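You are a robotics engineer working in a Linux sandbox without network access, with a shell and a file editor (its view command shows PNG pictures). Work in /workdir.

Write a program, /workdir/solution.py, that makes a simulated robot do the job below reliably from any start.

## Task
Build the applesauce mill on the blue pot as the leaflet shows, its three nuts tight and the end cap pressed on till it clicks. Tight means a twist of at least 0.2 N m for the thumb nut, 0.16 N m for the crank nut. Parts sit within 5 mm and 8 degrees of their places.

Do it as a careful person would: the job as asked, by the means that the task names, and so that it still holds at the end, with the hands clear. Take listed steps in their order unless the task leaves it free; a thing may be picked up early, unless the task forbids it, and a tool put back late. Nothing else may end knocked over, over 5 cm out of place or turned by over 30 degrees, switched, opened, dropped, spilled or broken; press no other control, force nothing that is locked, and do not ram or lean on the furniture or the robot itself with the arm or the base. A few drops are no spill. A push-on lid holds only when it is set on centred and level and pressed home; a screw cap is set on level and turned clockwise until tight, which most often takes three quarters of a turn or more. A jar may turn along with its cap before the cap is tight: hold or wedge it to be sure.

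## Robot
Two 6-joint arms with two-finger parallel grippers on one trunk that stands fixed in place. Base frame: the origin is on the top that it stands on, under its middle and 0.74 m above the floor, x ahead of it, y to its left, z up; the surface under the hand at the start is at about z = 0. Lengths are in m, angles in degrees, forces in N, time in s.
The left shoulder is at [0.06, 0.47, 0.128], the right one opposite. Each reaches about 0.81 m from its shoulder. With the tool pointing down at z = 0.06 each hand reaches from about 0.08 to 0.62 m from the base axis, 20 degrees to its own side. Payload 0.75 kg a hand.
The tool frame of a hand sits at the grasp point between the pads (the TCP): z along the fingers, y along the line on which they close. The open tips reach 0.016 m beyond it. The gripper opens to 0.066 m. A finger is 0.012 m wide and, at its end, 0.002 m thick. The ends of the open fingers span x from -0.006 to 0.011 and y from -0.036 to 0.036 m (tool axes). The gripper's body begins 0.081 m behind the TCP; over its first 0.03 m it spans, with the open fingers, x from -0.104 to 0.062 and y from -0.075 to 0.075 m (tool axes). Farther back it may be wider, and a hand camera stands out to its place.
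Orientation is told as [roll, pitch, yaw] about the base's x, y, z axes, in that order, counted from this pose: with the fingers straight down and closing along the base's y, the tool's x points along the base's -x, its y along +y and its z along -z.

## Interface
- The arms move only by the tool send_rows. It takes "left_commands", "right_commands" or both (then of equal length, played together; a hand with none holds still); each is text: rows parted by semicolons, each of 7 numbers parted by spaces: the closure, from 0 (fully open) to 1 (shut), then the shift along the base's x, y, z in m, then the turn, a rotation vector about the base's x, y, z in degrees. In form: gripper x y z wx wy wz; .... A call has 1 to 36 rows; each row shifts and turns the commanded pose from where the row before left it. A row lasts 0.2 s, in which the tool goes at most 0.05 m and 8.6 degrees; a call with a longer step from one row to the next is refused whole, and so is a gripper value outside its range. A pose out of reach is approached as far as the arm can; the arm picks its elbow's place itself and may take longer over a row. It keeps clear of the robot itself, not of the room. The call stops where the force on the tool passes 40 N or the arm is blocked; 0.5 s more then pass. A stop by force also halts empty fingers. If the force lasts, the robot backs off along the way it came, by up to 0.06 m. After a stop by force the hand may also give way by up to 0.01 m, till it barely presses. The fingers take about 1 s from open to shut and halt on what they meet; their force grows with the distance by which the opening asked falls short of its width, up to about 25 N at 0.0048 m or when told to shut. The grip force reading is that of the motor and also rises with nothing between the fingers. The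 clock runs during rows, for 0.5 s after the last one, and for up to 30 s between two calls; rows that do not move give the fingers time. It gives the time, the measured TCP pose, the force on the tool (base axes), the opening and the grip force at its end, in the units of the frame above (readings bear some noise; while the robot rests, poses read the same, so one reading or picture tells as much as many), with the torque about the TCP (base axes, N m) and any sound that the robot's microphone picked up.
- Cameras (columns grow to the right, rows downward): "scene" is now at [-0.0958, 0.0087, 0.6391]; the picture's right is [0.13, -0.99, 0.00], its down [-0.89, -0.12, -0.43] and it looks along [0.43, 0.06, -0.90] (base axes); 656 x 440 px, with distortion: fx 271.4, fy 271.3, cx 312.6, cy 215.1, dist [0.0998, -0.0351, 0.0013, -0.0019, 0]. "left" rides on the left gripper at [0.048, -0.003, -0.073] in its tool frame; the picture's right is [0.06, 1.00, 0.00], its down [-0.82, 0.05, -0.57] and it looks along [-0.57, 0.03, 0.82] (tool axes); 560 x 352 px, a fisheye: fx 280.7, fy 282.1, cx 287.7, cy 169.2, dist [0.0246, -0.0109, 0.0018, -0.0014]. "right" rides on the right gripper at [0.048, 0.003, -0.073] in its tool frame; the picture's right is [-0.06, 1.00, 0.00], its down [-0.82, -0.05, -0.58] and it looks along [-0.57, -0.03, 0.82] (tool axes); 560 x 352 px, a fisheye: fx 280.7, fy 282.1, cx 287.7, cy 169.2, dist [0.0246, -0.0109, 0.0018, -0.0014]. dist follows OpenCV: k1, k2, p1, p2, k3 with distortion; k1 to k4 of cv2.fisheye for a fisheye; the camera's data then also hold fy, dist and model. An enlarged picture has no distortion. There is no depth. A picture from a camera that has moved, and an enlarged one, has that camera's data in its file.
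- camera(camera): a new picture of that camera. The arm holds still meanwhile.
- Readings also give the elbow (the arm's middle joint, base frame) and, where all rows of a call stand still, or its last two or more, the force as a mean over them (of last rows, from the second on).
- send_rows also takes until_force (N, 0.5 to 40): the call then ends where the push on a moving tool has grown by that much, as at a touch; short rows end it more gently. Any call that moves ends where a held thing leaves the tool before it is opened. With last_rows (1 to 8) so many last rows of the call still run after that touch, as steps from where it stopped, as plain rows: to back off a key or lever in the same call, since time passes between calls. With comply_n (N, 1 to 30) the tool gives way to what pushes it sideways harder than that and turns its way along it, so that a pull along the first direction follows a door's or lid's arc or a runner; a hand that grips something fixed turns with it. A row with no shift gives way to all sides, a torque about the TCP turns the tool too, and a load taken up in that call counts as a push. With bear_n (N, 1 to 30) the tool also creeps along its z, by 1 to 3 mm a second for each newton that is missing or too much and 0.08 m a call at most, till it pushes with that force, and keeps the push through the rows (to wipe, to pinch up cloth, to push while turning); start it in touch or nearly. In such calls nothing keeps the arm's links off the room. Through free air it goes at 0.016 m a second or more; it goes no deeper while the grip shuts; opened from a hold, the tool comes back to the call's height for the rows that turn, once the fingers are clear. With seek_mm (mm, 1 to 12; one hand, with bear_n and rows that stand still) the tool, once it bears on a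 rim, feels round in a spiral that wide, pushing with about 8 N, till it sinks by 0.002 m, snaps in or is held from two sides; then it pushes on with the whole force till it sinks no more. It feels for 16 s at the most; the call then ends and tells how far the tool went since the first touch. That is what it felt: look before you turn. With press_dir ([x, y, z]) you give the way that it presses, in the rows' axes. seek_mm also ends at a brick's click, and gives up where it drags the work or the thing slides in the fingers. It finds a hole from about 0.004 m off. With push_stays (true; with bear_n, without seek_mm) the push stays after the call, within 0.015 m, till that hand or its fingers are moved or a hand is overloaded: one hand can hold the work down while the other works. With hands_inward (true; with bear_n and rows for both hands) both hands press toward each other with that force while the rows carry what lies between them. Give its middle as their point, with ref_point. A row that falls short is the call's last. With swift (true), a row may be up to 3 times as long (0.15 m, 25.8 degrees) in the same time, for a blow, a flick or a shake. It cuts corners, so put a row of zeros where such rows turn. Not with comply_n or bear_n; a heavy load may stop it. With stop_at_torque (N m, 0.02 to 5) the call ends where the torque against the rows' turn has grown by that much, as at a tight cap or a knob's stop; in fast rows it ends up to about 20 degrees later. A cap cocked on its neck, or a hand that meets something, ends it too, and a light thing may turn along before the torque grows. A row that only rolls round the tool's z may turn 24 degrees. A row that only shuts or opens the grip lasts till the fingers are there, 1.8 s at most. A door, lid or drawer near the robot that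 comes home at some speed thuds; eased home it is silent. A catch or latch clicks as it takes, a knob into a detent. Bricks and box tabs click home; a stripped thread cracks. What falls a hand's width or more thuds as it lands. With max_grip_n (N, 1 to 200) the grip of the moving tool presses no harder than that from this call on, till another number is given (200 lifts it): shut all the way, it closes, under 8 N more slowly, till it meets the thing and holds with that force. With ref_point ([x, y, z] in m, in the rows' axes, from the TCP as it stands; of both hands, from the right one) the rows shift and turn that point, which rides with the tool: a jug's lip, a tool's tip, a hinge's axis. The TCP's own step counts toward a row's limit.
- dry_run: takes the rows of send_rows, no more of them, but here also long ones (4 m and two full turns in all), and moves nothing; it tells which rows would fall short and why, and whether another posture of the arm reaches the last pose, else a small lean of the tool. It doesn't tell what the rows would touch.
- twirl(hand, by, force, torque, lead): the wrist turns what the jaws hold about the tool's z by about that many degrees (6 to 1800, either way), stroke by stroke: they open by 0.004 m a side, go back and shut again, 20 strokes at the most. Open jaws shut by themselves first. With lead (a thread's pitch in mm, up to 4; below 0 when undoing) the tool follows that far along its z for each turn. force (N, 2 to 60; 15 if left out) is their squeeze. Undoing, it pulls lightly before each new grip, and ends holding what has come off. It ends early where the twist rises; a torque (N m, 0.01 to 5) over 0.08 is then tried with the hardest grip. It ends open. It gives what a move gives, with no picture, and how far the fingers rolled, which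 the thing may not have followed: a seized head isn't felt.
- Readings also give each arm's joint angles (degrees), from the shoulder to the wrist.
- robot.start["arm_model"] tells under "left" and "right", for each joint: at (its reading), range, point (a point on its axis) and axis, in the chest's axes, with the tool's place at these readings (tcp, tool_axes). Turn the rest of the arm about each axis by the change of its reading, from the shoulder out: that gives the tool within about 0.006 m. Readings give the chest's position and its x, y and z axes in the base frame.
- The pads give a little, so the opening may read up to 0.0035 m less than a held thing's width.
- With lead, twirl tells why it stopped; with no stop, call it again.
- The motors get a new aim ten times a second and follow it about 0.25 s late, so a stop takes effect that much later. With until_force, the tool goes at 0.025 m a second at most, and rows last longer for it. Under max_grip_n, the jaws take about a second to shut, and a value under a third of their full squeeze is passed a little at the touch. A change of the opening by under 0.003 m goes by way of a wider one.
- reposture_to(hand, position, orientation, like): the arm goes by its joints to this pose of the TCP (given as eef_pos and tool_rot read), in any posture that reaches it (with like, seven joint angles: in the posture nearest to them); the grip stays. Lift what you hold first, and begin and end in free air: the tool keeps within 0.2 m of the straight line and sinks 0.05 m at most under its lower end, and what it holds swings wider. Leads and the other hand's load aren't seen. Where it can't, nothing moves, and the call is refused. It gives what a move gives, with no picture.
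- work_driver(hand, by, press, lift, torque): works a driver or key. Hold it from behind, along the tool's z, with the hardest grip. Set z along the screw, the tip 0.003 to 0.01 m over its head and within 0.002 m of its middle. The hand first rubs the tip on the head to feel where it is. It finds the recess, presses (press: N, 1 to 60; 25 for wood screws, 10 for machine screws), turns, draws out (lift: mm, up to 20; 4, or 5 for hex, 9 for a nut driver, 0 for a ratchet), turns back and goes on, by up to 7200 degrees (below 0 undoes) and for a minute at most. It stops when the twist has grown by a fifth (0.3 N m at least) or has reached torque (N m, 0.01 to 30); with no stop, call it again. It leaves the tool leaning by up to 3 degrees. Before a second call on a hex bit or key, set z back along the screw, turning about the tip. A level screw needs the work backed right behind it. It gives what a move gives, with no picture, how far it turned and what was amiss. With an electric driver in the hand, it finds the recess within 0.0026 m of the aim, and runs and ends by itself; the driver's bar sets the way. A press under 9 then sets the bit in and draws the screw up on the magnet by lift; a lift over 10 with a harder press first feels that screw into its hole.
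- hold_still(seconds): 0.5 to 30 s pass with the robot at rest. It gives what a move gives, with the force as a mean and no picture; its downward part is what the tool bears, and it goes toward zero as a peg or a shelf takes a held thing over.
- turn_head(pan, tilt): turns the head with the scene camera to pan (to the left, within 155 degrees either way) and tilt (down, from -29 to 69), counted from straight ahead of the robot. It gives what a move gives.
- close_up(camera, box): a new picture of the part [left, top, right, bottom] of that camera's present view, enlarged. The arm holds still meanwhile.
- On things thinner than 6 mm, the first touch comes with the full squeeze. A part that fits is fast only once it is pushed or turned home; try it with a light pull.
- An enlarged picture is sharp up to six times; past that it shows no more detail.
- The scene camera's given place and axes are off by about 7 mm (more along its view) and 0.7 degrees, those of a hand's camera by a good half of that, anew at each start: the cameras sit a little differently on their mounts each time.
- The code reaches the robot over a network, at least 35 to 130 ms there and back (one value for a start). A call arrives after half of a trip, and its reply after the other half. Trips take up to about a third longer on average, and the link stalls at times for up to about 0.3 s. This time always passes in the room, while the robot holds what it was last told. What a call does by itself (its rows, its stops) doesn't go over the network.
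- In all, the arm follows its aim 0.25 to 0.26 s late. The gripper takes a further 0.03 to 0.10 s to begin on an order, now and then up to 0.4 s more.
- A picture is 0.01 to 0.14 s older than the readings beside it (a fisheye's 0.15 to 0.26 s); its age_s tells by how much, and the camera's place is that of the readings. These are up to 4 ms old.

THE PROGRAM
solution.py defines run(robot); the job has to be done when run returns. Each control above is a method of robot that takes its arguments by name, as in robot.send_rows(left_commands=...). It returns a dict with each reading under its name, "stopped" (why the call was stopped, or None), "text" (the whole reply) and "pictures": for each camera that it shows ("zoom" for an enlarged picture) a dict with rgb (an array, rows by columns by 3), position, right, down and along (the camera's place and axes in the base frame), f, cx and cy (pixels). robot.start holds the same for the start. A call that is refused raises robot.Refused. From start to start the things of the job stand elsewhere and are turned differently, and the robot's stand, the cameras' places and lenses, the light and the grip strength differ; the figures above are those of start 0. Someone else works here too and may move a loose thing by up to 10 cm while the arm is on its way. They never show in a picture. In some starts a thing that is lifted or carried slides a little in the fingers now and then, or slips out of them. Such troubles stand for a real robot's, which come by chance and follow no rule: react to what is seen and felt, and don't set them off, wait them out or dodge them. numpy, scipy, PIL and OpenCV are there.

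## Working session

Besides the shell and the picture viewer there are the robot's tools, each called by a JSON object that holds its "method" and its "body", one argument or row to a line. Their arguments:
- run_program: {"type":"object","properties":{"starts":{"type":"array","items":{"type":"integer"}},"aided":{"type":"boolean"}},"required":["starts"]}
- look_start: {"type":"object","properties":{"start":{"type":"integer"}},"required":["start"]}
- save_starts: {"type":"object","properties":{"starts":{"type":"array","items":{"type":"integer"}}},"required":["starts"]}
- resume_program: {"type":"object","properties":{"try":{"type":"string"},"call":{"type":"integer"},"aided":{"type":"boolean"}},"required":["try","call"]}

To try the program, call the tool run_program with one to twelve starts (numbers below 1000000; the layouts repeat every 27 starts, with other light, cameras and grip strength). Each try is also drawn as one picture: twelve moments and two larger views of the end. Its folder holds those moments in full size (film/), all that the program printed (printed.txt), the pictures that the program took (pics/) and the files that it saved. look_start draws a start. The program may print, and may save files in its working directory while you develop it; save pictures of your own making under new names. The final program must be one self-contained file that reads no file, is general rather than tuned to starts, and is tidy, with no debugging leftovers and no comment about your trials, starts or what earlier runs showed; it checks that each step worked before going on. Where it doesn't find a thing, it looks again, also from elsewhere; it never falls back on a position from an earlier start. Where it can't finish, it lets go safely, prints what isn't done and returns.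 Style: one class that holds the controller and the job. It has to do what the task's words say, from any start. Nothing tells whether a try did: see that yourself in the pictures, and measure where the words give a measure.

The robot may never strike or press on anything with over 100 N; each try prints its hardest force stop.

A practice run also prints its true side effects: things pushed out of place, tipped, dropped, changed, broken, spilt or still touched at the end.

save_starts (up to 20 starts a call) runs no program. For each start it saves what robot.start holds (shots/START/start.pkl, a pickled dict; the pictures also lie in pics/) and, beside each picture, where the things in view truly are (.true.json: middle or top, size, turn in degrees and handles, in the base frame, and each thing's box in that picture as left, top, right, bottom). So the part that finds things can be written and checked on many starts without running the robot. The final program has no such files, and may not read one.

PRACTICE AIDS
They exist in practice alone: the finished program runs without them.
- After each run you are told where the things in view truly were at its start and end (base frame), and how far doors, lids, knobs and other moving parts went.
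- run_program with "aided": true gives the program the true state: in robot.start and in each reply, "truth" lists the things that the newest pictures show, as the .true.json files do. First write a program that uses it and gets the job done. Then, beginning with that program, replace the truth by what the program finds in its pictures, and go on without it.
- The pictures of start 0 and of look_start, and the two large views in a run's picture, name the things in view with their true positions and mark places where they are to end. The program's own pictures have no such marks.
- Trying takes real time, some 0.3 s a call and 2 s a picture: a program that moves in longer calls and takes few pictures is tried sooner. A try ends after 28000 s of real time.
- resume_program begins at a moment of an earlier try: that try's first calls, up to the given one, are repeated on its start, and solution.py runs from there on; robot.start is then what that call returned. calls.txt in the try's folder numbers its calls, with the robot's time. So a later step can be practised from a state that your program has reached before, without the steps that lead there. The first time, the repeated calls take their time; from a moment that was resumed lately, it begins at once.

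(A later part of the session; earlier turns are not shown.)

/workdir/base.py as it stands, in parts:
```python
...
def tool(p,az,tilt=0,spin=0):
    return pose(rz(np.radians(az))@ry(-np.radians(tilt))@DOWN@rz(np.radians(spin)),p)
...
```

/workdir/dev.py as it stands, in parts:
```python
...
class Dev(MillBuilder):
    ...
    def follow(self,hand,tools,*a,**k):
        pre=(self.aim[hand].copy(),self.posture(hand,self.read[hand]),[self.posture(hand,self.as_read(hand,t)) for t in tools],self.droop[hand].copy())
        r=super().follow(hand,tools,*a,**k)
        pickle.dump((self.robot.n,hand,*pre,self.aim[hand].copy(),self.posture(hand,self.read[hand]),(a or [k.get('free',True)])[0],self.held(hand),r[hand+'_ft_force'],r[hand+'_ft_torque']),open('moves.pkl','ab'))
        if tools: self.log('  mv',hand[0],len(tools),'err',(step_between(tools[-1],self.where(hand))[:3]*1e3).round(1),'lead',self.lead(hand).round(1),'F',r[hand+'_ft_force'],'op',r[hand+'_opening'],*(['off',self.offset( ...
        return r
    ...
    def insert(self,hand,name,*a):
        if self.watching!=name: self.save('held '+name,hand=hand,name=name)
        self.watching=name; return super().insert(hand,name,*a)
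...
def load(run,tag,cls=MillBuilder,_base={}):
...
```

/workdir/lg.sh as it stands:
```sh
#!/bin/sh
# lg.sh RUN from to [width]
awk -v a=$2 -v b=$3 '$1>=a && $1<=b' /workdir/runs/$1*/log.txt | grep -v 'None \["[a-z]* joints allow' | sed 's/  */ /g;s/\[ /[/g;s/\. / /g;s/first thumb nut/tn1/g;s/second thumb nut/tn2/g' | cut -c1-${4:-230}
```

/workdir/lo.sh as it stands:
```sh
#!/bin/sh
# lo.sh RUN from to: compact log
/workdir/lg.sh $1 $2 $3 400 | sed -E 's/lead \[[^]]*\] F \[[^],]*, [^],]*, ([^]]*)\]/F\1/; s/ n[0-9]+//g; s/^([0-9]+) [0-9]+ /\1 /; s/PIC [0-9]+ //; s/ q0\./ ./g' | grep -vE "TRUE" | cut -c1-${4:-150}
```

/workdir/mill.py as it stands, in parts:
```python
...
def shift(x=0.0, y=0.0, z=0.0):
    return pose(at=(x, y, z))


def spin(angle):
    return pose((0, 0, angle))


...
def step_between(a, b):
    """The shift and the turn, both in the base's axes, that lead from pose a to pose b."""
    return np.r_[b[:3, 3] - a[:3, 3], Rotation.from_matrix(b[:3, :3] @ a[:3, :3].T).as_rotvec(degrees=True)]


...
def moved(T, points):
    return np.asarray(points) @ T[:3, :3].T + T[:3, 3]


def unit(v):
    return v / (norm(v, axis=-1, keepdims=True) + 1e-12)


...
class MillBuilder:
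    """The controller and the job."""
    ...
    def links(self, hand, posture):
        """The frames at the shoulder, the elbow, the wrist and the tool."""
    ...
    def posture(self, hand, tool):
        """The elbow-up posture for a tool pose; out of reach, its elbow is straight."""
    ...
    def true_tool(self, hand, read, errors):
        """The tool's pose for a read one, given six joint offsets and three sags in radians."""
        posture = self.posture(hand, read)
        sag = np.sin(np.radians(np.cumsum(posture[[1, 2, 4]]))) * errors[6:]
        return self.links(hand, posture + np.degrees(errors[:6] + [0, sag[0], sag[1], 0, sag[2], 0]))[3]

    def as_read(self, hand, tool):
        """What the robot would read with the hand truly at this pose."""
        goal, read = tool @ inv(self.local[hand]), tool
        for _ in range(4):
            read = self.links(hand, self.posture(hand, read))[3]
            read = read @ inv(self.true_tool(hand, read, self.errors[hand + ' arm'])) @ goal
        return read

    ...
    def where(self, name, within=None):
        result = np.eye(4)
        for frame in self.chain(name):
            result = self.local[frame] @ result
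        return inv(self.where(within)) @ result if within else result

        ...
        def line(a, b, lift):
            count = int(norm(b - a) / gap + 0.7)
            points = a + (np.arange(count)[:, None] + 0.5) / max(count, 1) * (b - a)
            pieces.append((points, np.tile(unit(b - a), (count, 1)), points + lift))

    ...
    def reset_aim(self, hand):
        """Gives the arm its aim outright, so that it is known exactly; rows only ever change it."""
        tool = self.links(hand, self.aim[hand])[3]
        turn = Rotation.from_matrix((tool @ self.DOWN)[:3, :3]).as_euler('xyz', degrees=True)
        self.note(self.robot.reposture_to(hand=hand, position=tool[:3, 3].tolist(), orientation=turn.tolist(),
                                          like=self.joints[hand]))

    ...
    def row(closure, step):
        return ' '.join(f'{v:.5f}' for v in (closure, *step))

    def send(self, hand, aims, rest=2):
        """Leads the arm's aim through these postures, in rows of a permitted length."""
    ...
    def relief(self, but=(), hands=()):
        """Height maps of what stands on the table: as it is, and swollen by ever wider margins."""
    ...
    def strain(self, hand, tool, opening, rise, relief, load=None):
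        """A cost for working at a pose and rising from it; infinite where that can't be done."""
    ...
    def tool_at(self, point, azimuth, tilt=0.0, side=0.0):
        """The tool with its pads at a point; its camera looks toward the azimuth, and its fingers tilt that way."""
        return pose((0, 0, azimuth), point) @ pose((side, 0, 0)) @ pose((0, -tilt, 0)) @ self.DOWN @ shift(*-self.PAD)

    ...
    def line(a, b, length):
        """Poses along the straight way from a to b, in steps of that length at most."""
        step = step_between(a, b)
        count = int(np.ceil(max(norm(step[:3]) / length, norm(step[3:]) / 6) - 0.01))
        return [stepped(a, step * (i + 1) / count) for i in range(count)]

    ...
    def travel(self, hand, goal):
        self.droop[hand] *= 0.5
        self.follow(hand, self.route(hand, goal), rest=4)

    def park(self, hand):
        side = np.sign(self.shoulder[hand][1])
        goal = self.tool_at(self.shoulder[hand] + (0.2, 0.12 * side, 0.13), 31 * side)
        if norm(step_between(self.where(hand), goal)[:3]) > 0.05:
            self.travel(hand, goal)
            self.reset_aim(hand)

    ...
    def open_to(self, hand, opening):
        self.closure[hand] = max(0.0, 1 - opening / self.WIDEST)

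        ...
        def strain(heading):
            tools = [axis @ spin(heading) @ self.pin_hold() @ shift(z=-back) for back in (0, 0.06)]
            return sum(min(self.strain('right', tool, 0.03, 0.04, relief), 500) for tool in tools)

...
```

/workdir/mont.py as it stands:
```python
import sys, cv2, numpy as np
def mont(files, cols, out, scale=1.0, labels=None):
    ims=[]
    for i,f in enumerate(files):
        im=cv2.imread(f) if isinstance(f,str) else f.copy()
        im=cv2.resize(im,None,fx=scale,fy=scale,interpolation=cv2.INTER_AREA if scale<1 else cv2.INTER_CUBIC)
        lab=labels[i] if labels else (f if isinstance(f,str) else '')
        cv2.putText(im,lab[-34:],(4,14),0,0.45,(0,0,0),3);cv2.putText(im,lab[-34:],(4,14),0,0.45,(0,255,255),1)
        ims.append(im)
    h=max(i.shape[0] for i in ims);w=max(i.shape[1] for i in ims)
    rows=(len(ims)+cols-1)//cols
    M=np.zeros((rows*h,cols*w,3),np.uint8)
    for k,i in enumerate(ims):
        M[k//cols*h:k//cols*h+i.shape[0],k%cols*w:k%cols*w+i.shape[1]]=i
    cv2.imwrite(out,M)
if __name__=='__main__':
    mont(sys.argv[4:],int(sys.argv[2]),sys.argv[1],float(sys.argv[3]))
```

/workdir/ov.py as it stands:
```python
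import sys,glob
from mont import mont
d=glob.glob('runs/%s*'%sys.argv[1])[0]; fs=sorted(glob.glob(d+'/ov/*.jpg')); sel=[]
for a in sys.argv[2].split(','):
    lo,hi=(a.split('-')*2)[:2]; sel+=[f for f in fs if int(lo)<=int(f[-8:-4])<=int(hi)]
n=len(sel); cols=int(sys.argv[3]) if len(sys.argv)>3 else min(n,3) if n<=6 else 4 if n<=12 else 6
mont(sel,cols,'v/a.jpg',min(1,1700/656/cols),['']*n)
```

```bash
cd /workdir && ./lo.sh 028_start146 330 394; python3 ov.py 028_start146 336-343,372-393 4
```

```text
330 mv l 1 err [-0.2 1.1 1.3] F3.1 op 0.0231 off [1 -0.7 11.3 -0.1 -0.3 0.1]
331 left bowl .83 s1.1; paddle .77 s2.1; spindle .64 s0.4; washer .88 s0.4
331 off [0.79 -0.79 11.72 0.16 -0.62 1.36]
331 LINE washer 10
332 mv l 2 err [-0.9 1.6 -0.1] F-5.5 op 0.0231 off [1.8 -0.4 19.9 0 -0.2 0.5]
333 mv l 1 err [-0.2 0.1 2.9] F4.4 op 0.0231 off [0.2 0.1 19.9 0 0.3 -0.2]
334 mv l 1 err [0.2 -0.6 -1.2] F2.9 op 0.0231 off [-0.5 0.2 13.9 -0.2 -0.1 -0.3]
335 mv l 2 err [0.2 -0 0.8] F4.0 op 0.0231 off [-0.1 -0.2 9.7 -0.2 -0.3 -0.2]
336 mv l 2 err [0.6 0.1 -2 ] F4.1 op 0.0231 off [-0.4 -0.6 0.6 -0.1 0 -0.2]
337 left bowl .85 s1.0; paddle .71 s2.0; spindle .71 s1.8; washer .83 s0.2
337 off [0 -1.01 0.83 -0.06 0.16 -0.21]
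339 mv l 4 err [0.9 -0.2 0.2] F-4.8 op 0.04 off [0 -1 0.8 -0.1 0.2 -0.2]
340 left bowl .86 s2.3; paddle .68 s3.9; spindle .70 s0.4; washer .87 s0.9
340 off [-1.08 -0.65 1.63 -0.02 0.28 0.16]
341 mv l 20 err [1.7 -0.3 -2.2] F5.0 op 0.04 off [-1.1 -0.6 1.6 -0 0.3 0.2]
343 scene bowl .79 s1.9; paddle .70 s1.4; spindle .73 s2.8; pot .76 s0.4; washer .84 s2.6
343 off [-0.88 -0.65 0.75 -0.45 0.67 -0.25]
343 SAVE before bar wall 538
343 PICK bar right tilt 0
344 mv r 18 err [-0 0.1 1.3] F-0.8 op 0.066
345 right crank .70 s1.4; bar .91 s0.6
346 mv r 4 err [-1 -0.4 0.3] F3.8 op 0.046
347 right bar* .67 s2.8
348 mv r 2 err [-0.9 -0.6 -1.6] F1.3 op 0.046
349 mv r 1 err [-0.9 -0.6 -2.3] F4.3 op 0.046
350 mv r 1 err [0.3 -0.5 -0.5] F2.5 op 0.0458
352 mv r 4 err [-1 -1.1 -5.4] F-6.8 op 0.0312
353 right bar .67 s1.4
353 HELD bar [0.29 -0.02 -0.69 0.15 0.27 -1.37] 0.0312
354 mv r 22 err [0.1 2.8 1.5] F3.4 op 0.0312
355 right bar .66 s1.3
356 mv r 5 err [-0.7 -2.1 -3.3] F4.4 op 0.0312
357 mv r 2 err [-0.5 -1.1 3.5] F19.0 op 0.0311
359 mv r 4 err [1.3 -1.9 -4 ] F-6.1 op 0.0461
359 PICK bar left tilt 0
360 mv r 26 err [-0 0.5 0.2] F3.6 op 0.0461
362 mv l 30 err [1.8 -0.1 8.2] F4.0 op 0.066
363 left bar .44 s2.5
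364 mv l 5 err [0 -0.8 0.9] F3.2 op 0.046
365 left bar .48 s1.1
366 mv l 1 err [-0 0.2 0.3] F3.2 op 0.046
367 mv l 2 err [-0.1 -1.3 1.4] F3.2 op 0.046
368 mv l 1 err [-0.6 0.7 -0.6] F11.9 op 0.0458
369 mv l 1 err [-0.4 0.7 -0.5] F0.1 op 0.046
371 mv l 4 err [0.6 0.2 -5.6] F-7.2 op 0.0311
372 left bar .45 s0.6
372 HELD bar [-0.17 0.01 -0.79 -0.22 0.08 -0.18] 0.0311
372 SAVE held bar wall 575
373 mv l 22 err [0.9 0.4 0.5] F3.4 op 0.0311 off [43.5 42 69.3 -0 -0.2 0.3]
374 left bowl .74 s0.6; bar .49 s1.1
374 off [43.57 41.03 69.32 -0.26 0.18 0.12]
375 mv l 2 err [0.4 0.2 -0.3] F3.2 op 0.0311 off [42.9 42.1 54.4 -0.1 0 -0.3]
376 scene bowl .86 s1.1; paddle .75 s1.4; spindle .65 s1.1; washer .85 s2.6; pot .91 s0.5; bar! .35 s1.2
376 off [42.68 42.14 54.63 -0.07 -0.15 -0.25]
377 left bowl .83 s1.3; paddle .65 s1.9; bar! .41 s0.5
377 off [42.44 41.76 54.73 0.11 -0.28 -0.17]
377 LINE bar 39
378 mv l 8 err [-1 1.3 3.2] F-5.7 op 0.0311 off [0.2 1.5 52.2 -0.4 -0.1 -0.5]
379 mv l 1 err [-0.5 -0.9 -0.4] F2.5 op 0.0311 off [-1 -0.4 45.6 -0.3 0.1 0.4]
380 mv l 1 err [-0.2 -0.1 -2.1] F1.2 op 0.0311 off [-0.2 0.1 41.9 0.3 -0.1 0.4]
381 mv l 1 err [0.2 -0.2 -2.1] F5.5 op 0.0311 off [-0 -0.1 40.4 0.4 0.1 -0.3]
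382 mv l 2 err [0.5 -0.6 4.9] F9.9 op 0.0311 off [-0 -1 40.3 -0.7 0.2 -0.3]
383 mv l 2 err [1.1 -1.3 6.7] F18.0 op 0.0311 off [-0.1 -2 40 -1.2 0.2 -0.3]
384 left bowl .97 s0.8; paddle .76 s1.0; bar .42 s0.7
384 off [-0.29 -2.29 39.91 -1.29 -0.22 -0.61]
385 mv l 2 err [0.6 -0.8 -3.3] F-6.0 op 0.0311 off [-0.4 -3.3 44.6 -1.1 -0.2 -0.6]
385 LINE bar 39.9
386 mv l 1 err [1.1 -2 -3 ] F-6.4 op 0.0311 off [-0.6 -2.1 46.9 0.2 0.1 -0.5]
387 mv l 1 err [1.2 -0.4 -5.3] F4.8 op 0.0311 off [0.6 -0.9 41.6 0.7 -0 0.3]
388 mv l 1 err [-0.1 0.4 -0.3] F4.0 op 0.0311 off [0.2 0.5 44.6 0.2 -0 0.2]
389 mv l 1 err [-0.3 0 1.2] F3.6 op 0.0311 off [-0.2 0.2 44.6 -0.2 -0 0.1]
390 mv l 2 err [-0.2 -0.6 0.5] F6.7 op 0.0311 off [-0.7 -0.5 40.1 -0.5 0.4 -0.3]
391 mv l 2 err [1.1 -0.5 6.9] F18.3 op 0.0311 off [0.5 -1.5 39.9 -1.4 -0 -0.3]
392 left bowl .97 s0.6; paddle .82 s0.5; bar .44 s0.4
392 off [0.32 -2.28 39.98 -1.15 -0.08 -0.33]
393 mv l 2 err [0.2 -0 2 ] F-4.7 op 0.0311 off [0.4 -2.5 50 -1.6 -0.1 -0.3]
393 LINE bar 40.0
394 mv l 1 err [-0.6 -1 2.6] F-6.4 op 0.0311 off [-1.2 -0.5 52.6 -0.8 0.4 -0.5]
```

View /workdir/v/a.jpg

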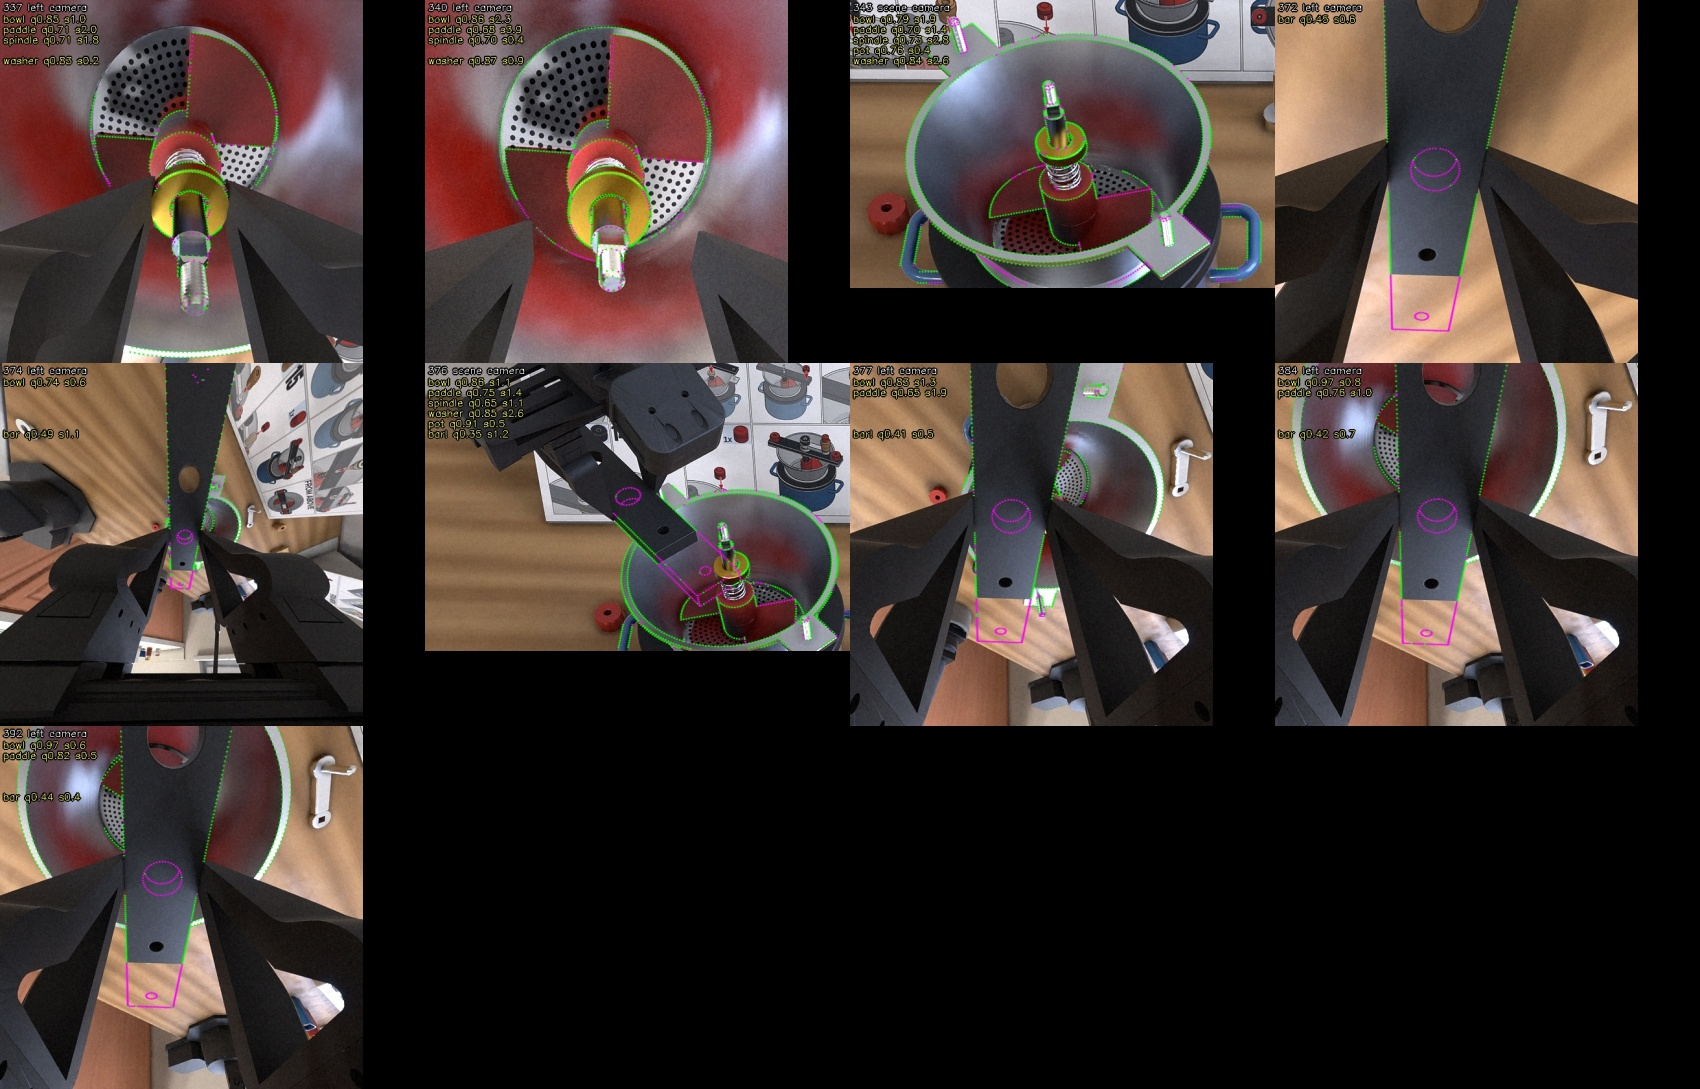

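```bash
cd /workdir && ./lo.sh 028_start141 122 165 | grep -vE "TEXT|mv l 1 "; python3 ov.py 028_start141 97-112,150-164 4
```

```text
124 mv l 10 err [1 1.5 -1.4] F-3.3 op 0.019
125 left sieve .91 s1.2
126 mv l 4 err [2 -1.2 2 ] F5.0 op 0.019
127 mv l 3 err [0.8 -0.5 3.3] F22.9 op 0.019
129 mv l 5 err [-2.1 0.5 -2.2] F-7.3 op 0.034
130 mv l 6 err [-3.3 1.8 -0.3] F-6.6 op 0.034
134 scene 
135 scene collar .93 s2.3; pot .73 s1.0; bowl .80 s1.9
135 SAVE before sieve wall 191
148 PICK sieve left tilt 0
149 mv l 8 err [0.5 -1.6 0.4] F3.0 op 0.066
150 left sieve .80 s1.3
151 mv l 4 err [0.2 0.7 1.4] F7.0 op 0.034
152 left sieve .80 s0.6
154 mv l 2 err [0.6 0 -0.9] F6.2 op 0.034
158 mv l 4 err [-1.4 -0.9 -2.4] F-10.4 op 0.019
159 left sieve .84 s0.6
159 HELD sieve [-1.11 0.03 -1.74 -0.07 -0.13 0.12] 0.019
159 SAVE held sieve wall 204
160 mv l 23 err [-0.6 -1.3 4 ] F5.1 op 0.019 off [0.4 -1.4 44 0.1 -0.4 -0.3]
161 left bowl .73 s0.7; sieve* .57 s3.0
161 off [3.74 -0.86 40.3 0.37 -23.2 -0.37]
162 mv l 4 err [-1.9 -1 -0.6] F-4.9 op 0.019 off [-0.9 -2 25.4 -0.1 -0.2 0 ]
163 scene bowl .77 s1.0; collar .82 s1.3; pot .73 s0.5; sieve* .83 s3.1
163 off [6.32 -0.7 27.04 0.33 -18.58 -0.4 ]
164 left bowl .83 s1.9; sieve .77 s2.4
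164 off [6.13 -1.32 28.27 0.06 -19.17 -0.33]
164 LINE sieve 10
165 MISHAP RuntimeError('the left arm falls short of its goal')
165 SAVE mishap 165 wall 217
```

View /workdir/v/a.jpg

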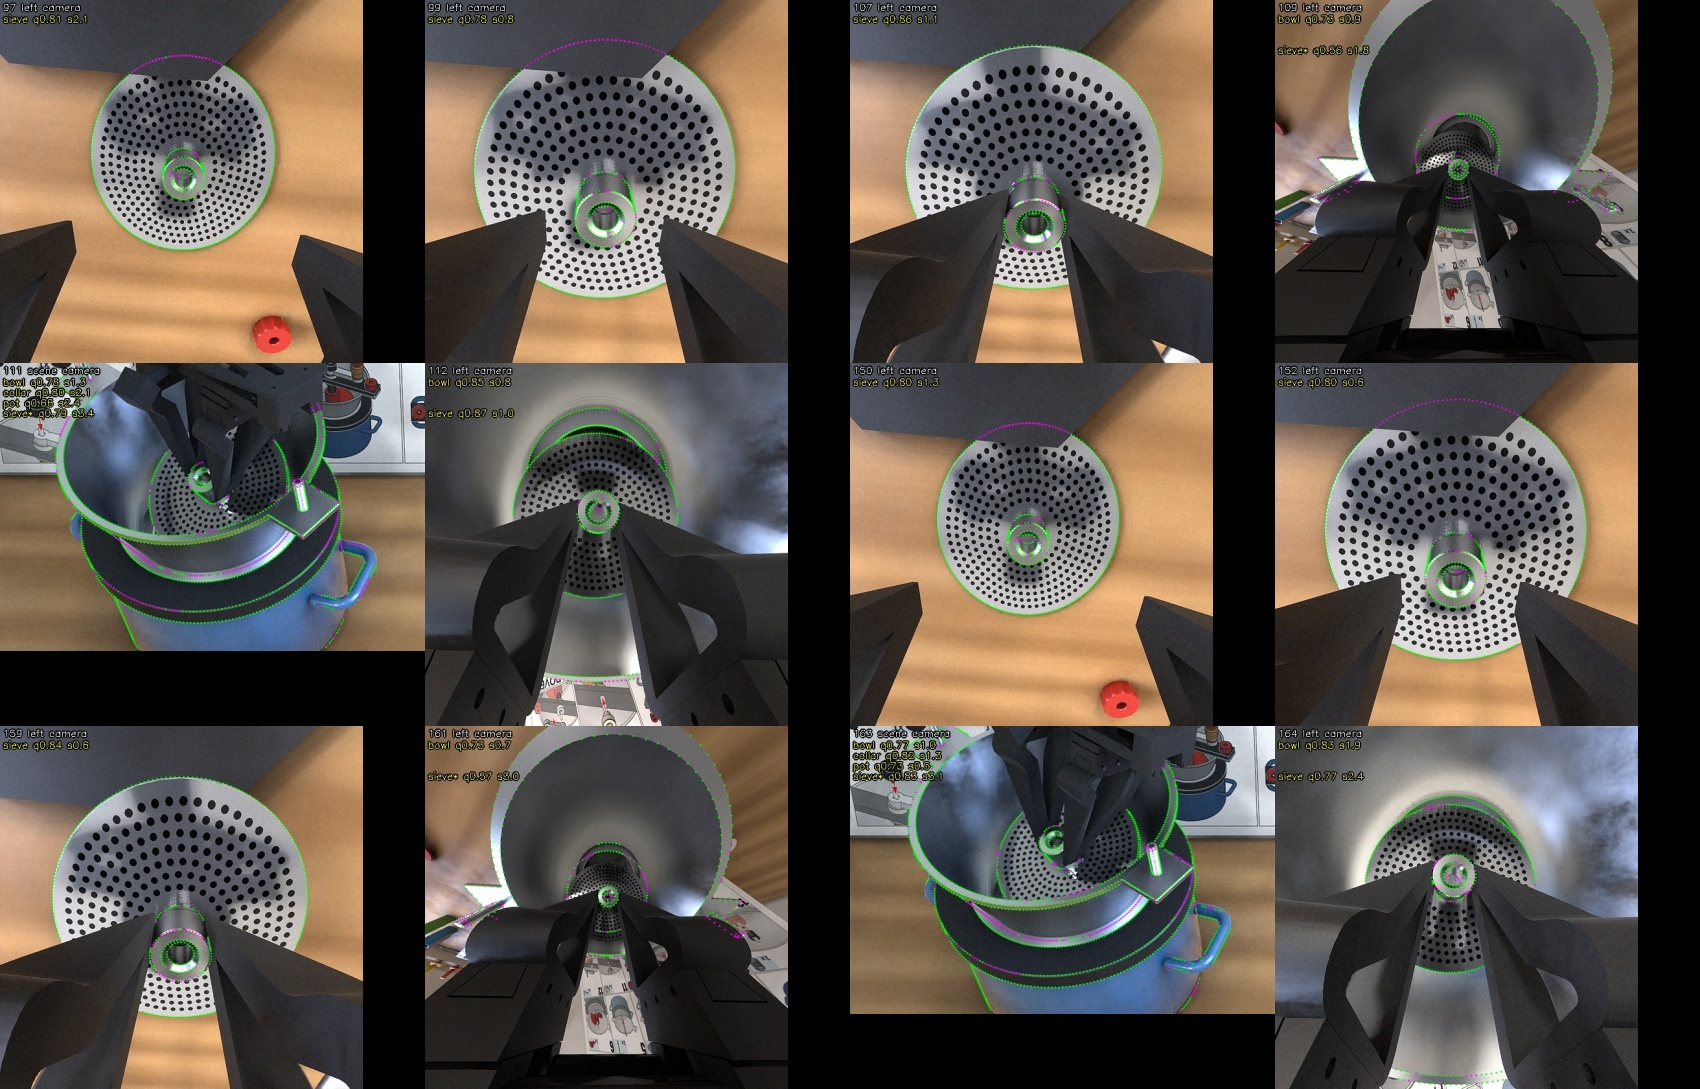

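```bash
cd /workdir && cat > t2.py <<'E'
from dev import *
f=open('/workdir/runs/028_start141/moves.pkl','rb')
m=load('028_start141','held_sieve')
while 1:
    r=pickle.load(f)
    if r[0]==108: break
B=KDTree(moved(m.where('bowl'),m.skins['bowl']))
for q in r[4]:
    T=m.true_tool('left',m.links('left',q)[3],m.errors['left arm'])@m.local['sieve']; P=moved(T,m.skins['sieve'])
    print(q.round(),(T[:3,3]*1e3).round(),'bowl %.0f base r %.0f'%(B.query(P)[0].min()*1e3,norm((P-m.shoulder['left'])[:,:2],axis=1).min()*1e3))
E
python3 t2.py; ls runs/028_start141/film; sed -n 107,109p runs/028_start141/calls.txt
```

```text
[ 15. -23. 139.  -2.  64.  14.] [206. 508.  56.] bowl 277 base r 104
[ 15. -26. 135.  -2.  71.  14.] [206. 508.  83.] bowl 269 base r 104
[ 15. -28. 131.  -2.  77.  14.] [206. 508. 110.] bowl 264 base r 104
[ 15. -29. 126.  -2.  82.  14.] [206. 508. 136.] bowl 261 base r 104
[ 15. -29. 121.  -2.  88.  14.] [206. 508. 163.] bowl 261 base r 104
[ 15. -29. 116.  -2.  93.  14.] [206. 508. 190.] bowl 263 base r 104
[ 11. -25. 112.  -2.  93.  13.] [229. 502. 201.] bowl 248 base r 125
[  7. -20. 107.  -2.  93.  12.] [253. 493. 211.] bowl 231 base r 147
[  4. -16. 103.  -2.  93.  11.] [276. 481. 219.] bowl 213 base r 169
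[ -0. -12.  98.  -2.  93.   9.] [299. 466. 225.] bowl 193 base r 192
[-4. -7. 93. -2. 94.  8.] [322. 448. 230.] bowl 172 base r 215
[-8. -3. 89. -2. 94.  7.] [343. 427. 233.] bowl 149 base r 239
[-12.   2.  84.  -2.  94.   6.] [362. 403. 233.] bowl 126 base r 262
[-15.   6.  80.  -2.  94.   5.] [380. 377. 233.] bowl 104 base r 286
[-19.  11.  75.  -2.  94.   4.] [395. 348. 230.] bowl 84 base r 309
[-23.  15.  71.  -2.  94.   2.] [407. 316. 225.] bowl 65 base r 332
[-27.  19.  66.  -2.  95.   1.] [416. 283. 219.] bowl 48 base r 355
[-31.  24.  61.  -2.  95.   0.] [421. 248. 211.] bowl 38 base r 376
[-35.  28.  57.  -2.  95.  -1.] [423. 212. 201.] bowl 35 base r 398
[-38.  33.  52.  -2.  95.  -2.] [420. 176. 190.] bowl 33 base r 418
[-38.  33.  57.  -2.  90.  -2.] [420. 176. 166.] bowl 20 base r 418
[-38.  33.  61.  -2.  86.  -2.] [420. 176. 143.] bowl 10 base r 418
[-38.  33.  65.  -2.  82.  -2.] [420. 176. 119.] bowl 2 base r 418
00_0s.png
01_12s.png
02_27s.png
03_46s.png
04_64s.png
05_81s.png
06_101s.png
07_122s.png
08_147s.png
09_174s.png
10_208s.png
11_243s.png
107 124.3 s close_up
108 130.6 s send_rows
109 130.8 s close_up
```

View /workdir/runs/028_start149/film.png

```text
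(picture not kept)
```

```bash
cd /workdir && cat > solution.py <<'E'
import sys; sys.path.insert(0,'/workdir')
from dev import *
def run(robot):
    m=MillBuilder(robot); h='left'; m.reset_aim(h); print(m.shoulder[h]); f=open('out.txt','w')
    def ok(tool,op):
        outward=(tool[:3,3]-m.shoulder[h])[:2]
        above=m.posture(h,shift(*.08*unit(outward),.08)@tool)
        tools=[m.links(h,p)[3] for p in np.linspace(m.aim[h],above,8)]+[shift(z=z)@tool for z in(.03,.015,0)]
        t=robot.dry_run(left_commands=';'.join(m.row(1-op/.066,step_between(*p)) for p in zip(tools,tools[1:])))['text']
        return 'fall short' not in t,t
    for op in (.066,.034,0):
      m.open_to(h,op); m.send(h,[],rest=5)
      for b in (-70,-10):
        for az in (0,45,90,150) if op==.034 else (0,):
            out=[]
            for tilt in (0,-15,-30,-45,-60) if az<90 else (0,15,30,45,60):
                lo,hi=.06,.188
                for _ in range(6):
                    r=(lo+hi)/2; p=m.shoulder[h]*(1,1,0)+spin(b)[:3,0]*r+(0,0,.006)
                    g,t=ok(m.tool_at(p,b+az,tilt),op)
                    if g: hi=r
                    else: lo=r; last=t
                out.append(round(hi*1e3)); print(op,b,az,tilt,last[:400],file=f)
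            print(op,b,az,out)
E
```

```text
(no output)
```

{"method": "run_program", "body": {
  "starts": [149],
  "aided": true
}}

```text
start 149: the program ran to its end; ended at 57 s after 364 calls; force stops 0; side effects: none; picture: runs/029_start149/film.png
truly, at the start (base frame, m): enamel pot middle [0.348, 0.075, 0.04], turned -90.0 degrees; pot collar middle [0.324, -0.134, 0.009], turned -88.0 degrees; mill bowl middle [0.401, 0.381, 0.051], turned -86.0 degrees; sieve disc middle [0.197, 0.19, 0.011], turned -76.0 degrees; spindle middle [0.374, -0.288, 0.06], turned -90.0 degrees; sweep paddle middle [0.145, -0.287, 0.02], turned -176.0 degrees; spring middle [0.476, -0.35, 0.012], turned 16.0 degrees; thrust washer middle [0.097, 0.366, 0.004], turned 161.0 degrees; bridge bar middle [0.452, -0.166, 0.005], turned -94.0 degrees; bearing bush middle [0.261, 0.37, 0.009], turned -97.0 degrees; crank middle [0.511, -0.094, 0.025], turned -95.0 degrees; wooden grip middle [0.541, -0.323, 0.016], turned 140.0 degrees; thumb nut middle [0.252, 0.309, 0.007], turned -20.0 degrees; thumb nut middle [0.368, 0.241, 0.007], turned 163.0 degrees; crank nut middle [0.577, -0.192, 0.008], turned 62.0 degrees; end cap middle [0.43, -0.33, 0.008], turned -66.0 degrees
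truly, at the end (base frame, m): enamel pot middle [0.348, 0.075, 0.04], turned -90.0 degrees; pot collar middle [0.324, -0.134, 0.009], turned -88.0 degrees; mill bowl middle [0.401, 0.381, 0.051], turned -86.0 degrees; sieve disc middle [0.197, 0.19, 0.011], turned -76.0 degrees; spindle middle [0.374, -0.288, 0.06], turned -90.0 degrees; sweep paddle middle [0.145, -0.287, 0.02], turned -176.0 degrees; spring middle [0.476, -0.35, 0.012], turned 16.0 degrees; thrust washer middle [0.097, 0.366, 0.004], turned 161.0 degrees; bridge bar middle [0.452, -0.166, 0.005], turned -94.0 degrees; bearing bush middle [0.261, 0.37, 0.009], turned -97.0 degrees; crank middle [0.511, -0.094, 0.025], turned -95.0 degrees; wooden grip middle [0.541, -0.323, 0.016], turned 140.0 degrees; thumb nut middle [0.252, 0.309, 0.007], turned -20.0 degrees; thumb nut middle [0.368, 0.241, 0.007], turned 163.0 degrees; crank nut middle [0.577, -0.192, 0.008], turned 62.0 degrees; end cap middle [0.43, -0.33, 0.008], turned -66.0 degrees
[0.06 0.47 0.13]
0.066 -70 0 [134, 116, 114, 116, 114]
0.066 -10 0 [138, 120, 120, 118, 120]
0.034 -70 0 [136, 118, 116, 116, 114]
0.034 -70 45 [158, 146, 134, 126, 126]
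0.034 -70 90 [154, 178, 178, 176, 170]
0.034 -70 150 [148, 134, 120, 112, 114]
0.034 -10 0 [140, 124, 120, 120, 120]
0.034 -10 45 [156, 144, 132, 126, 126]
0.034 -10 90 [158, 158, 182, 182, 170]
0.034 -10 150 [160, 144, 130, 126, 126]
0 -70 0 [136, 118, 112, 112, 110]
0 -10 0 [140, 124, 118, 118, 120]
```

```bash
cd /workdir && sed -n '1,12p' runs/029_start149/out.txt; grep -n "CLAIM washer" runs/028_start149/log.txt; python3 - <<'E'
from dev import *
m=load('028_start149','before_washer'); print(m.where('washer')[:3,3]*1e3,np.degrees(m.errors['left arm']))
for t in (0,-15,-30,-45):
    T=m.tool_at(m.where('washer')[:3,3]+(0,0,.006),m.outward('washer'),t); R=m.as_read('left',T); print(t,norm((moved(R,m.PAD)-m.shoulder['left'])[:2]),moved(R,m.PAD)[2],m.strain('left',T,.04,.03,m.relief(['washer'])))
E
```

```text
0.066 -70 0 0 left hand would fall short: row 10 (row 10: the arm would meet the robot's body; short by 0.012 m and 0.0 degrees; no clear posture reaches the last pose from here; it does with the tool turned by [6.0, 14.0, 0.0] degrees about the base axes)
0.066 -70 0 -15 left hand would fall short: row 10 (row 10: the arm would meet the robot's body; short by 0.014 m and 0.0 degrees; no clear posture reaches the last pose from here; it does with the tool turned by [6.0, 13.0, 3.0] degrees about the base axes)
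0.066 -70 0 -30 left hand would fall short: row 8, 9 (row 8: the arm would meet the robot's body; short by 0.006 m and 0.0 degrees; another posture of the arm reaches the last pose)
0.066 -70 0 -45 left hand would fall short: row 9 (row 9: the arm would meet the robot's body; short by 0.014 m and 0.0 degrees; another posture of the arm reaches the last pose)
0.066 -70 0 -60 left hand would fall short: row 8, 9 (row 8: the arm would meet the robot's body; short by 0.004 m and 0.0 degrees; another posture of the arm reaches the last pose)
0.066 -10 0 0 left hand would fall short: row 10 (row 10: the arm would meet the robot's body; short by 0.014 m and 0.0 degrees; another posture of the arm reaches the last pose)
0.066 -10 0 -15 left hand would fall short: row 9, 10 (row 9: the arm would meet the robot's body; short by 0.009 m and 0.0 degrees; no clear posture reaches the last pose from here; it does with the tool turned by [-8.0, 12.0, 3.0] degrees about the base axes)
0.066 -10 0 -30 left hand would fall short: row 8 (row 8: the arm would meet the robot's body; short by 0.004 m and 0.0 degrees; another posture of the arm reaches the last pose)
0.066 -10 0 -45 left hand would fall short: row 8, 9 (row 8: the arm would meet the robot's body; short by 0.006 m and 0.0 degrees; another posture of the arm reaches the last pose)
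0.066 -10 0 -60 left hand would fall short: row 9 (row 9: the arm would meet the robot's body; short by 0.014 m and 0.0 degrees; another posture of the arm reaches the last pose)
0.034 -70 0 0 left hand would fall short: row 10 (row 10: the arm would meet the robot's body; short by 0.005 m and 0.0 degrees; no clear posture reaches the last pose from here; it does with the tool turned by [6.0, 14.0, 0.0] degrees about the base axes)
0.034 -70 0 -15 left hand would fall short: row 10 (row 10: the arm would meet the robot's body; short by 0.013 m and 0.0 degrees; no clear posture reaches the last pose from here; it does with the tool turned by [6.0, 13.0, 3.0] degrees about the base axes)
35:29 16 CLAIM washer [0.1  0.36] True q0.57 c0.00
[100.66 368.38  -0.  ] [-1.04  1.07 -1.06  4.04  0.64 -0.05 -0.25 -0.18  0.18]
0 0.10672991970247812 0.003700302123999917 inf
-15 0.10618121518288258 0.004774010759848402 7.2943045166527645
-30 0.10599604890932875 0.005794521841243044 6.565979749412586
-45 0.10606529670240386 0.006746056315555447 inf
```

```bash
cd /workdir && cat > solution.py <<'E'
import sys; sys.path.insert(0,'/workdir')
from dev import *
def run(robot):
    m=MillBuilder(robot); h='left'; m.reset_aim(h); f=open('out.txt','w')
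    def ok(tool,op):
        outward=unit((tool[:3,3]-m.shoulder[h])[:2])
        above=m.posture(h,shift(*.08*outward,.08)@tool)
        tools=[m.links(h,p)[3] for p in np.linspace(m.aim[h],above,8)]+[shift(*d*outward)@tool for d in(.05,.03,.015,0)]
        t=robot.dry_run(left_commands=';'.join(m.row(1-op/.066,step_between(*p)) for p in zip(tools,tools[1:])))['text']
        return 'fall short' not in t,t
    for op in (.04,):
      m.open_to(h,op); m.send(h,[],rest=5)
      for b in (-90,-70,-45,-10):
        for z in (.006,.02):
            out=[]
            for tilt in (-15,-22,-30,-45):
                lo,hi=.07,.134
                for _ in range(6):
                    r=(lo+hi)/2; p=m.shoulder[h]*(1,1,0)+spin(b)[:3,0]*r+(0,0,z)
                    g,t=ok(m.tool_at(p,b,tilt),op)
                    if g: hi=r
                    else: lo=r; last=t
                out.append(round(hi*1e3)); print(op,b,z,tilt,last[:400],file=f)
            print(op,b,z,out)
    m.park('right'); m.park('left')
    for tilt in (-22,-30):
        at=lambda r,z: m.tool_at(m.shoulder[h]*(1,1,0)+spin(-70)[:3,0]*r+(0,0,z),-70,tilt)
        m.travel(h,at(.18,.05)); m.follow(h,m.line(m.where(h),at(.14,.012),.01))
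        for r in (.125,.115,.11,.106,.102,.098):
            t=m.follow(h,[at(r,.012)],False,3); p=moved(m.read[h],m.PAD)
            print(tilt,r,'%.1f z %.1f'%(norm((p-m.shoulder[h])[:2])*1e3,p[2]*1e3),t['left_ft_force'],[l[-70:] for l in t['text'].split('\n') if 'reach' in l])
        robot.camera(camera='left')
        m.follow(h,m.line(m.where(h),at(.18,.05),.01))
E
```

```text
(no output)
```

{"method": "run_program", "body": {
  "starts": [149],
  "aided": true
}}

```text
start 149: the program ran to its end; ended at 75 s after 218 calls; force stops 0; side effects: none; picture: runs/030_start149/film.png
truly, at the start (base frame, m): enamel pot middle [0.348, 0.075, 0.04], turned -90.0 degrees; pot collar middle [0.324, -0.134, 0.009], turned -88.0 degrees; mill bowl middle [0.401, 0.381, 0.051], turned -86.0 degrees; sieve disc middle [0.197, 0.19, 0.011], turned -76.0 degrees; spindle middle [0.374, -0.288, 0.06], turned -90.0 degrees; sweep paddle middle [0.145, -0.287, 0.02], turned -176.0 degrees; spring middle [0.476, -0.35, 0.012], turned 16.0 degrees; thrust washer middle [0.097, 0.366, 0.004], turned 161.0 degrees; bridge bar middle [0.452, -0.166, 0.005], turned -94.0 degrees; bearing bush middle [0.261, 0.37, 0.009], turned -97.0 degrees; crank middle [0.511, -0.094, 0.025], turned -95.0 degrees; wooden grip middle [0.541, -0.323, 0.016], turned 140.0 degrees; thumb nut middle [0.252, 0.309, 0.007], turned -20.0 degrees; thumb nut middle [0.368, 0.241, 0.007], turned 163.0 degrees; crank nut middle [0.577, -0.192, 0.008], turned 62.0 degrees; end cap middle [0.43, -0.33, 0.008], turned -66.0 degrees
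truly, at the end (base frame, m): enamel pot middle [0.348, 0.075, 0.04], turned -90.0 degrees; pot collar middle [0.324, -0.134, 0.009], turned -88.0 degrees; mill bowl middle [0.401, 0.381, 0.051], turned -86.0 degrees; sieve disc middle [0.197, 0.19, 0.011], turned -76.0 degrees; spindle middle [0.374, -0.288, 0.06], turned -90.0 degrees; sweep paddle middle [0.145, -0.287, 0.02], turned -176.0 degrees; spring middle [0.476, -0.35, 0.012], turned 16.0 degrees; thrust washer middle [0.098, 0.373, 0.004], turned 159.0 degrees; bridge bar middle [0.452, -0.166, 0.005], turned -94.0 degrees; crank middle [0.511, -0.094, 0.025], turned -95.0 degrees; wooden grip middle [0.541, -0.323, 0.016], turned 140.0 degrees; thumb nut middle [0.368, 0.241, 0.007], turned 163.0 degrees; crank nut middle [0.577, -0.192, 0.008], turned 62.0 degrees; end cap middle [0.43, -0.33, 0.008], turned -66.0 degrees; red pop mould middle [0.278, -0.566, 0.032], turned -86.0 degrees; yellow pop mould middle [0.258, -0.635, 0.032], turned -96.0 degrees
0.04 -90 0.006 [117, 111, 107, 100]
0.04 -90 0.02 [117, 114, 112, 110]
0.04 -70 0.006 [115, 109, 105, 98]
0.04 -70 0.02 [114, 112, 110, 107]
0.04 -45 0.006 [121, 115, 111, 103]
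0.04 -45 0.02 [120, 118, 116, 114]
0.04 -10 0.006 [119, 113, 109, 101]
0.04 -10 0.02 [119, 116, 114, 111]
-22 0.125 123.9 z 11.6 [2.1, -7.3, -6.4] []
-22 0.115 114.1 z 10.8 [2.6, -7.9, -2.6] []
-22 0.11 112.4 z 11.0 [2.8, -5.9, -3.9] []
-22 0.106 112.2 z 11.0 [1.0, -6.8, -4.0] ["the arm would meet the robot's body; short by 0.004 m and 0.0 degrees)"]
-22 0.102 112.1 z 11.0 [1.6, -6.1, -4.3] ["the arm would meet the robot's body; short by 0.004 m and 0.0 degrees)"]
-22 0.098 112.0 z 11.0 [1.5, -3.8, -3.4] ["the arm would meet the robot's body; short by 0.004 m and 0.0 degrees)"]
-30 0.125 126.1 z 11.2 [1.8, -7.4, -4.5] []
-30 0.115 115.4 z 10.5 [1.9, -7.7, -3.5] []
-30 0.11 110.9 z 10.7 [1.3, -8.7, -6.1] []
-30 0.106 109.2 z 10.6 [2.1, -6.9, -3.2] []
-30 0.102 109.1 z 10.6 [2.2, -6.0, -3.9] ["the arm would meet the robot's body; short by 0.004 m and 0.0 degrees)"]
-30 0.098 109.0 z 10.6 [2.3, -6.6, -2.3] ["the arm would meet the robot's body; short by 0.004 m and 0.0 degrees)"]
```

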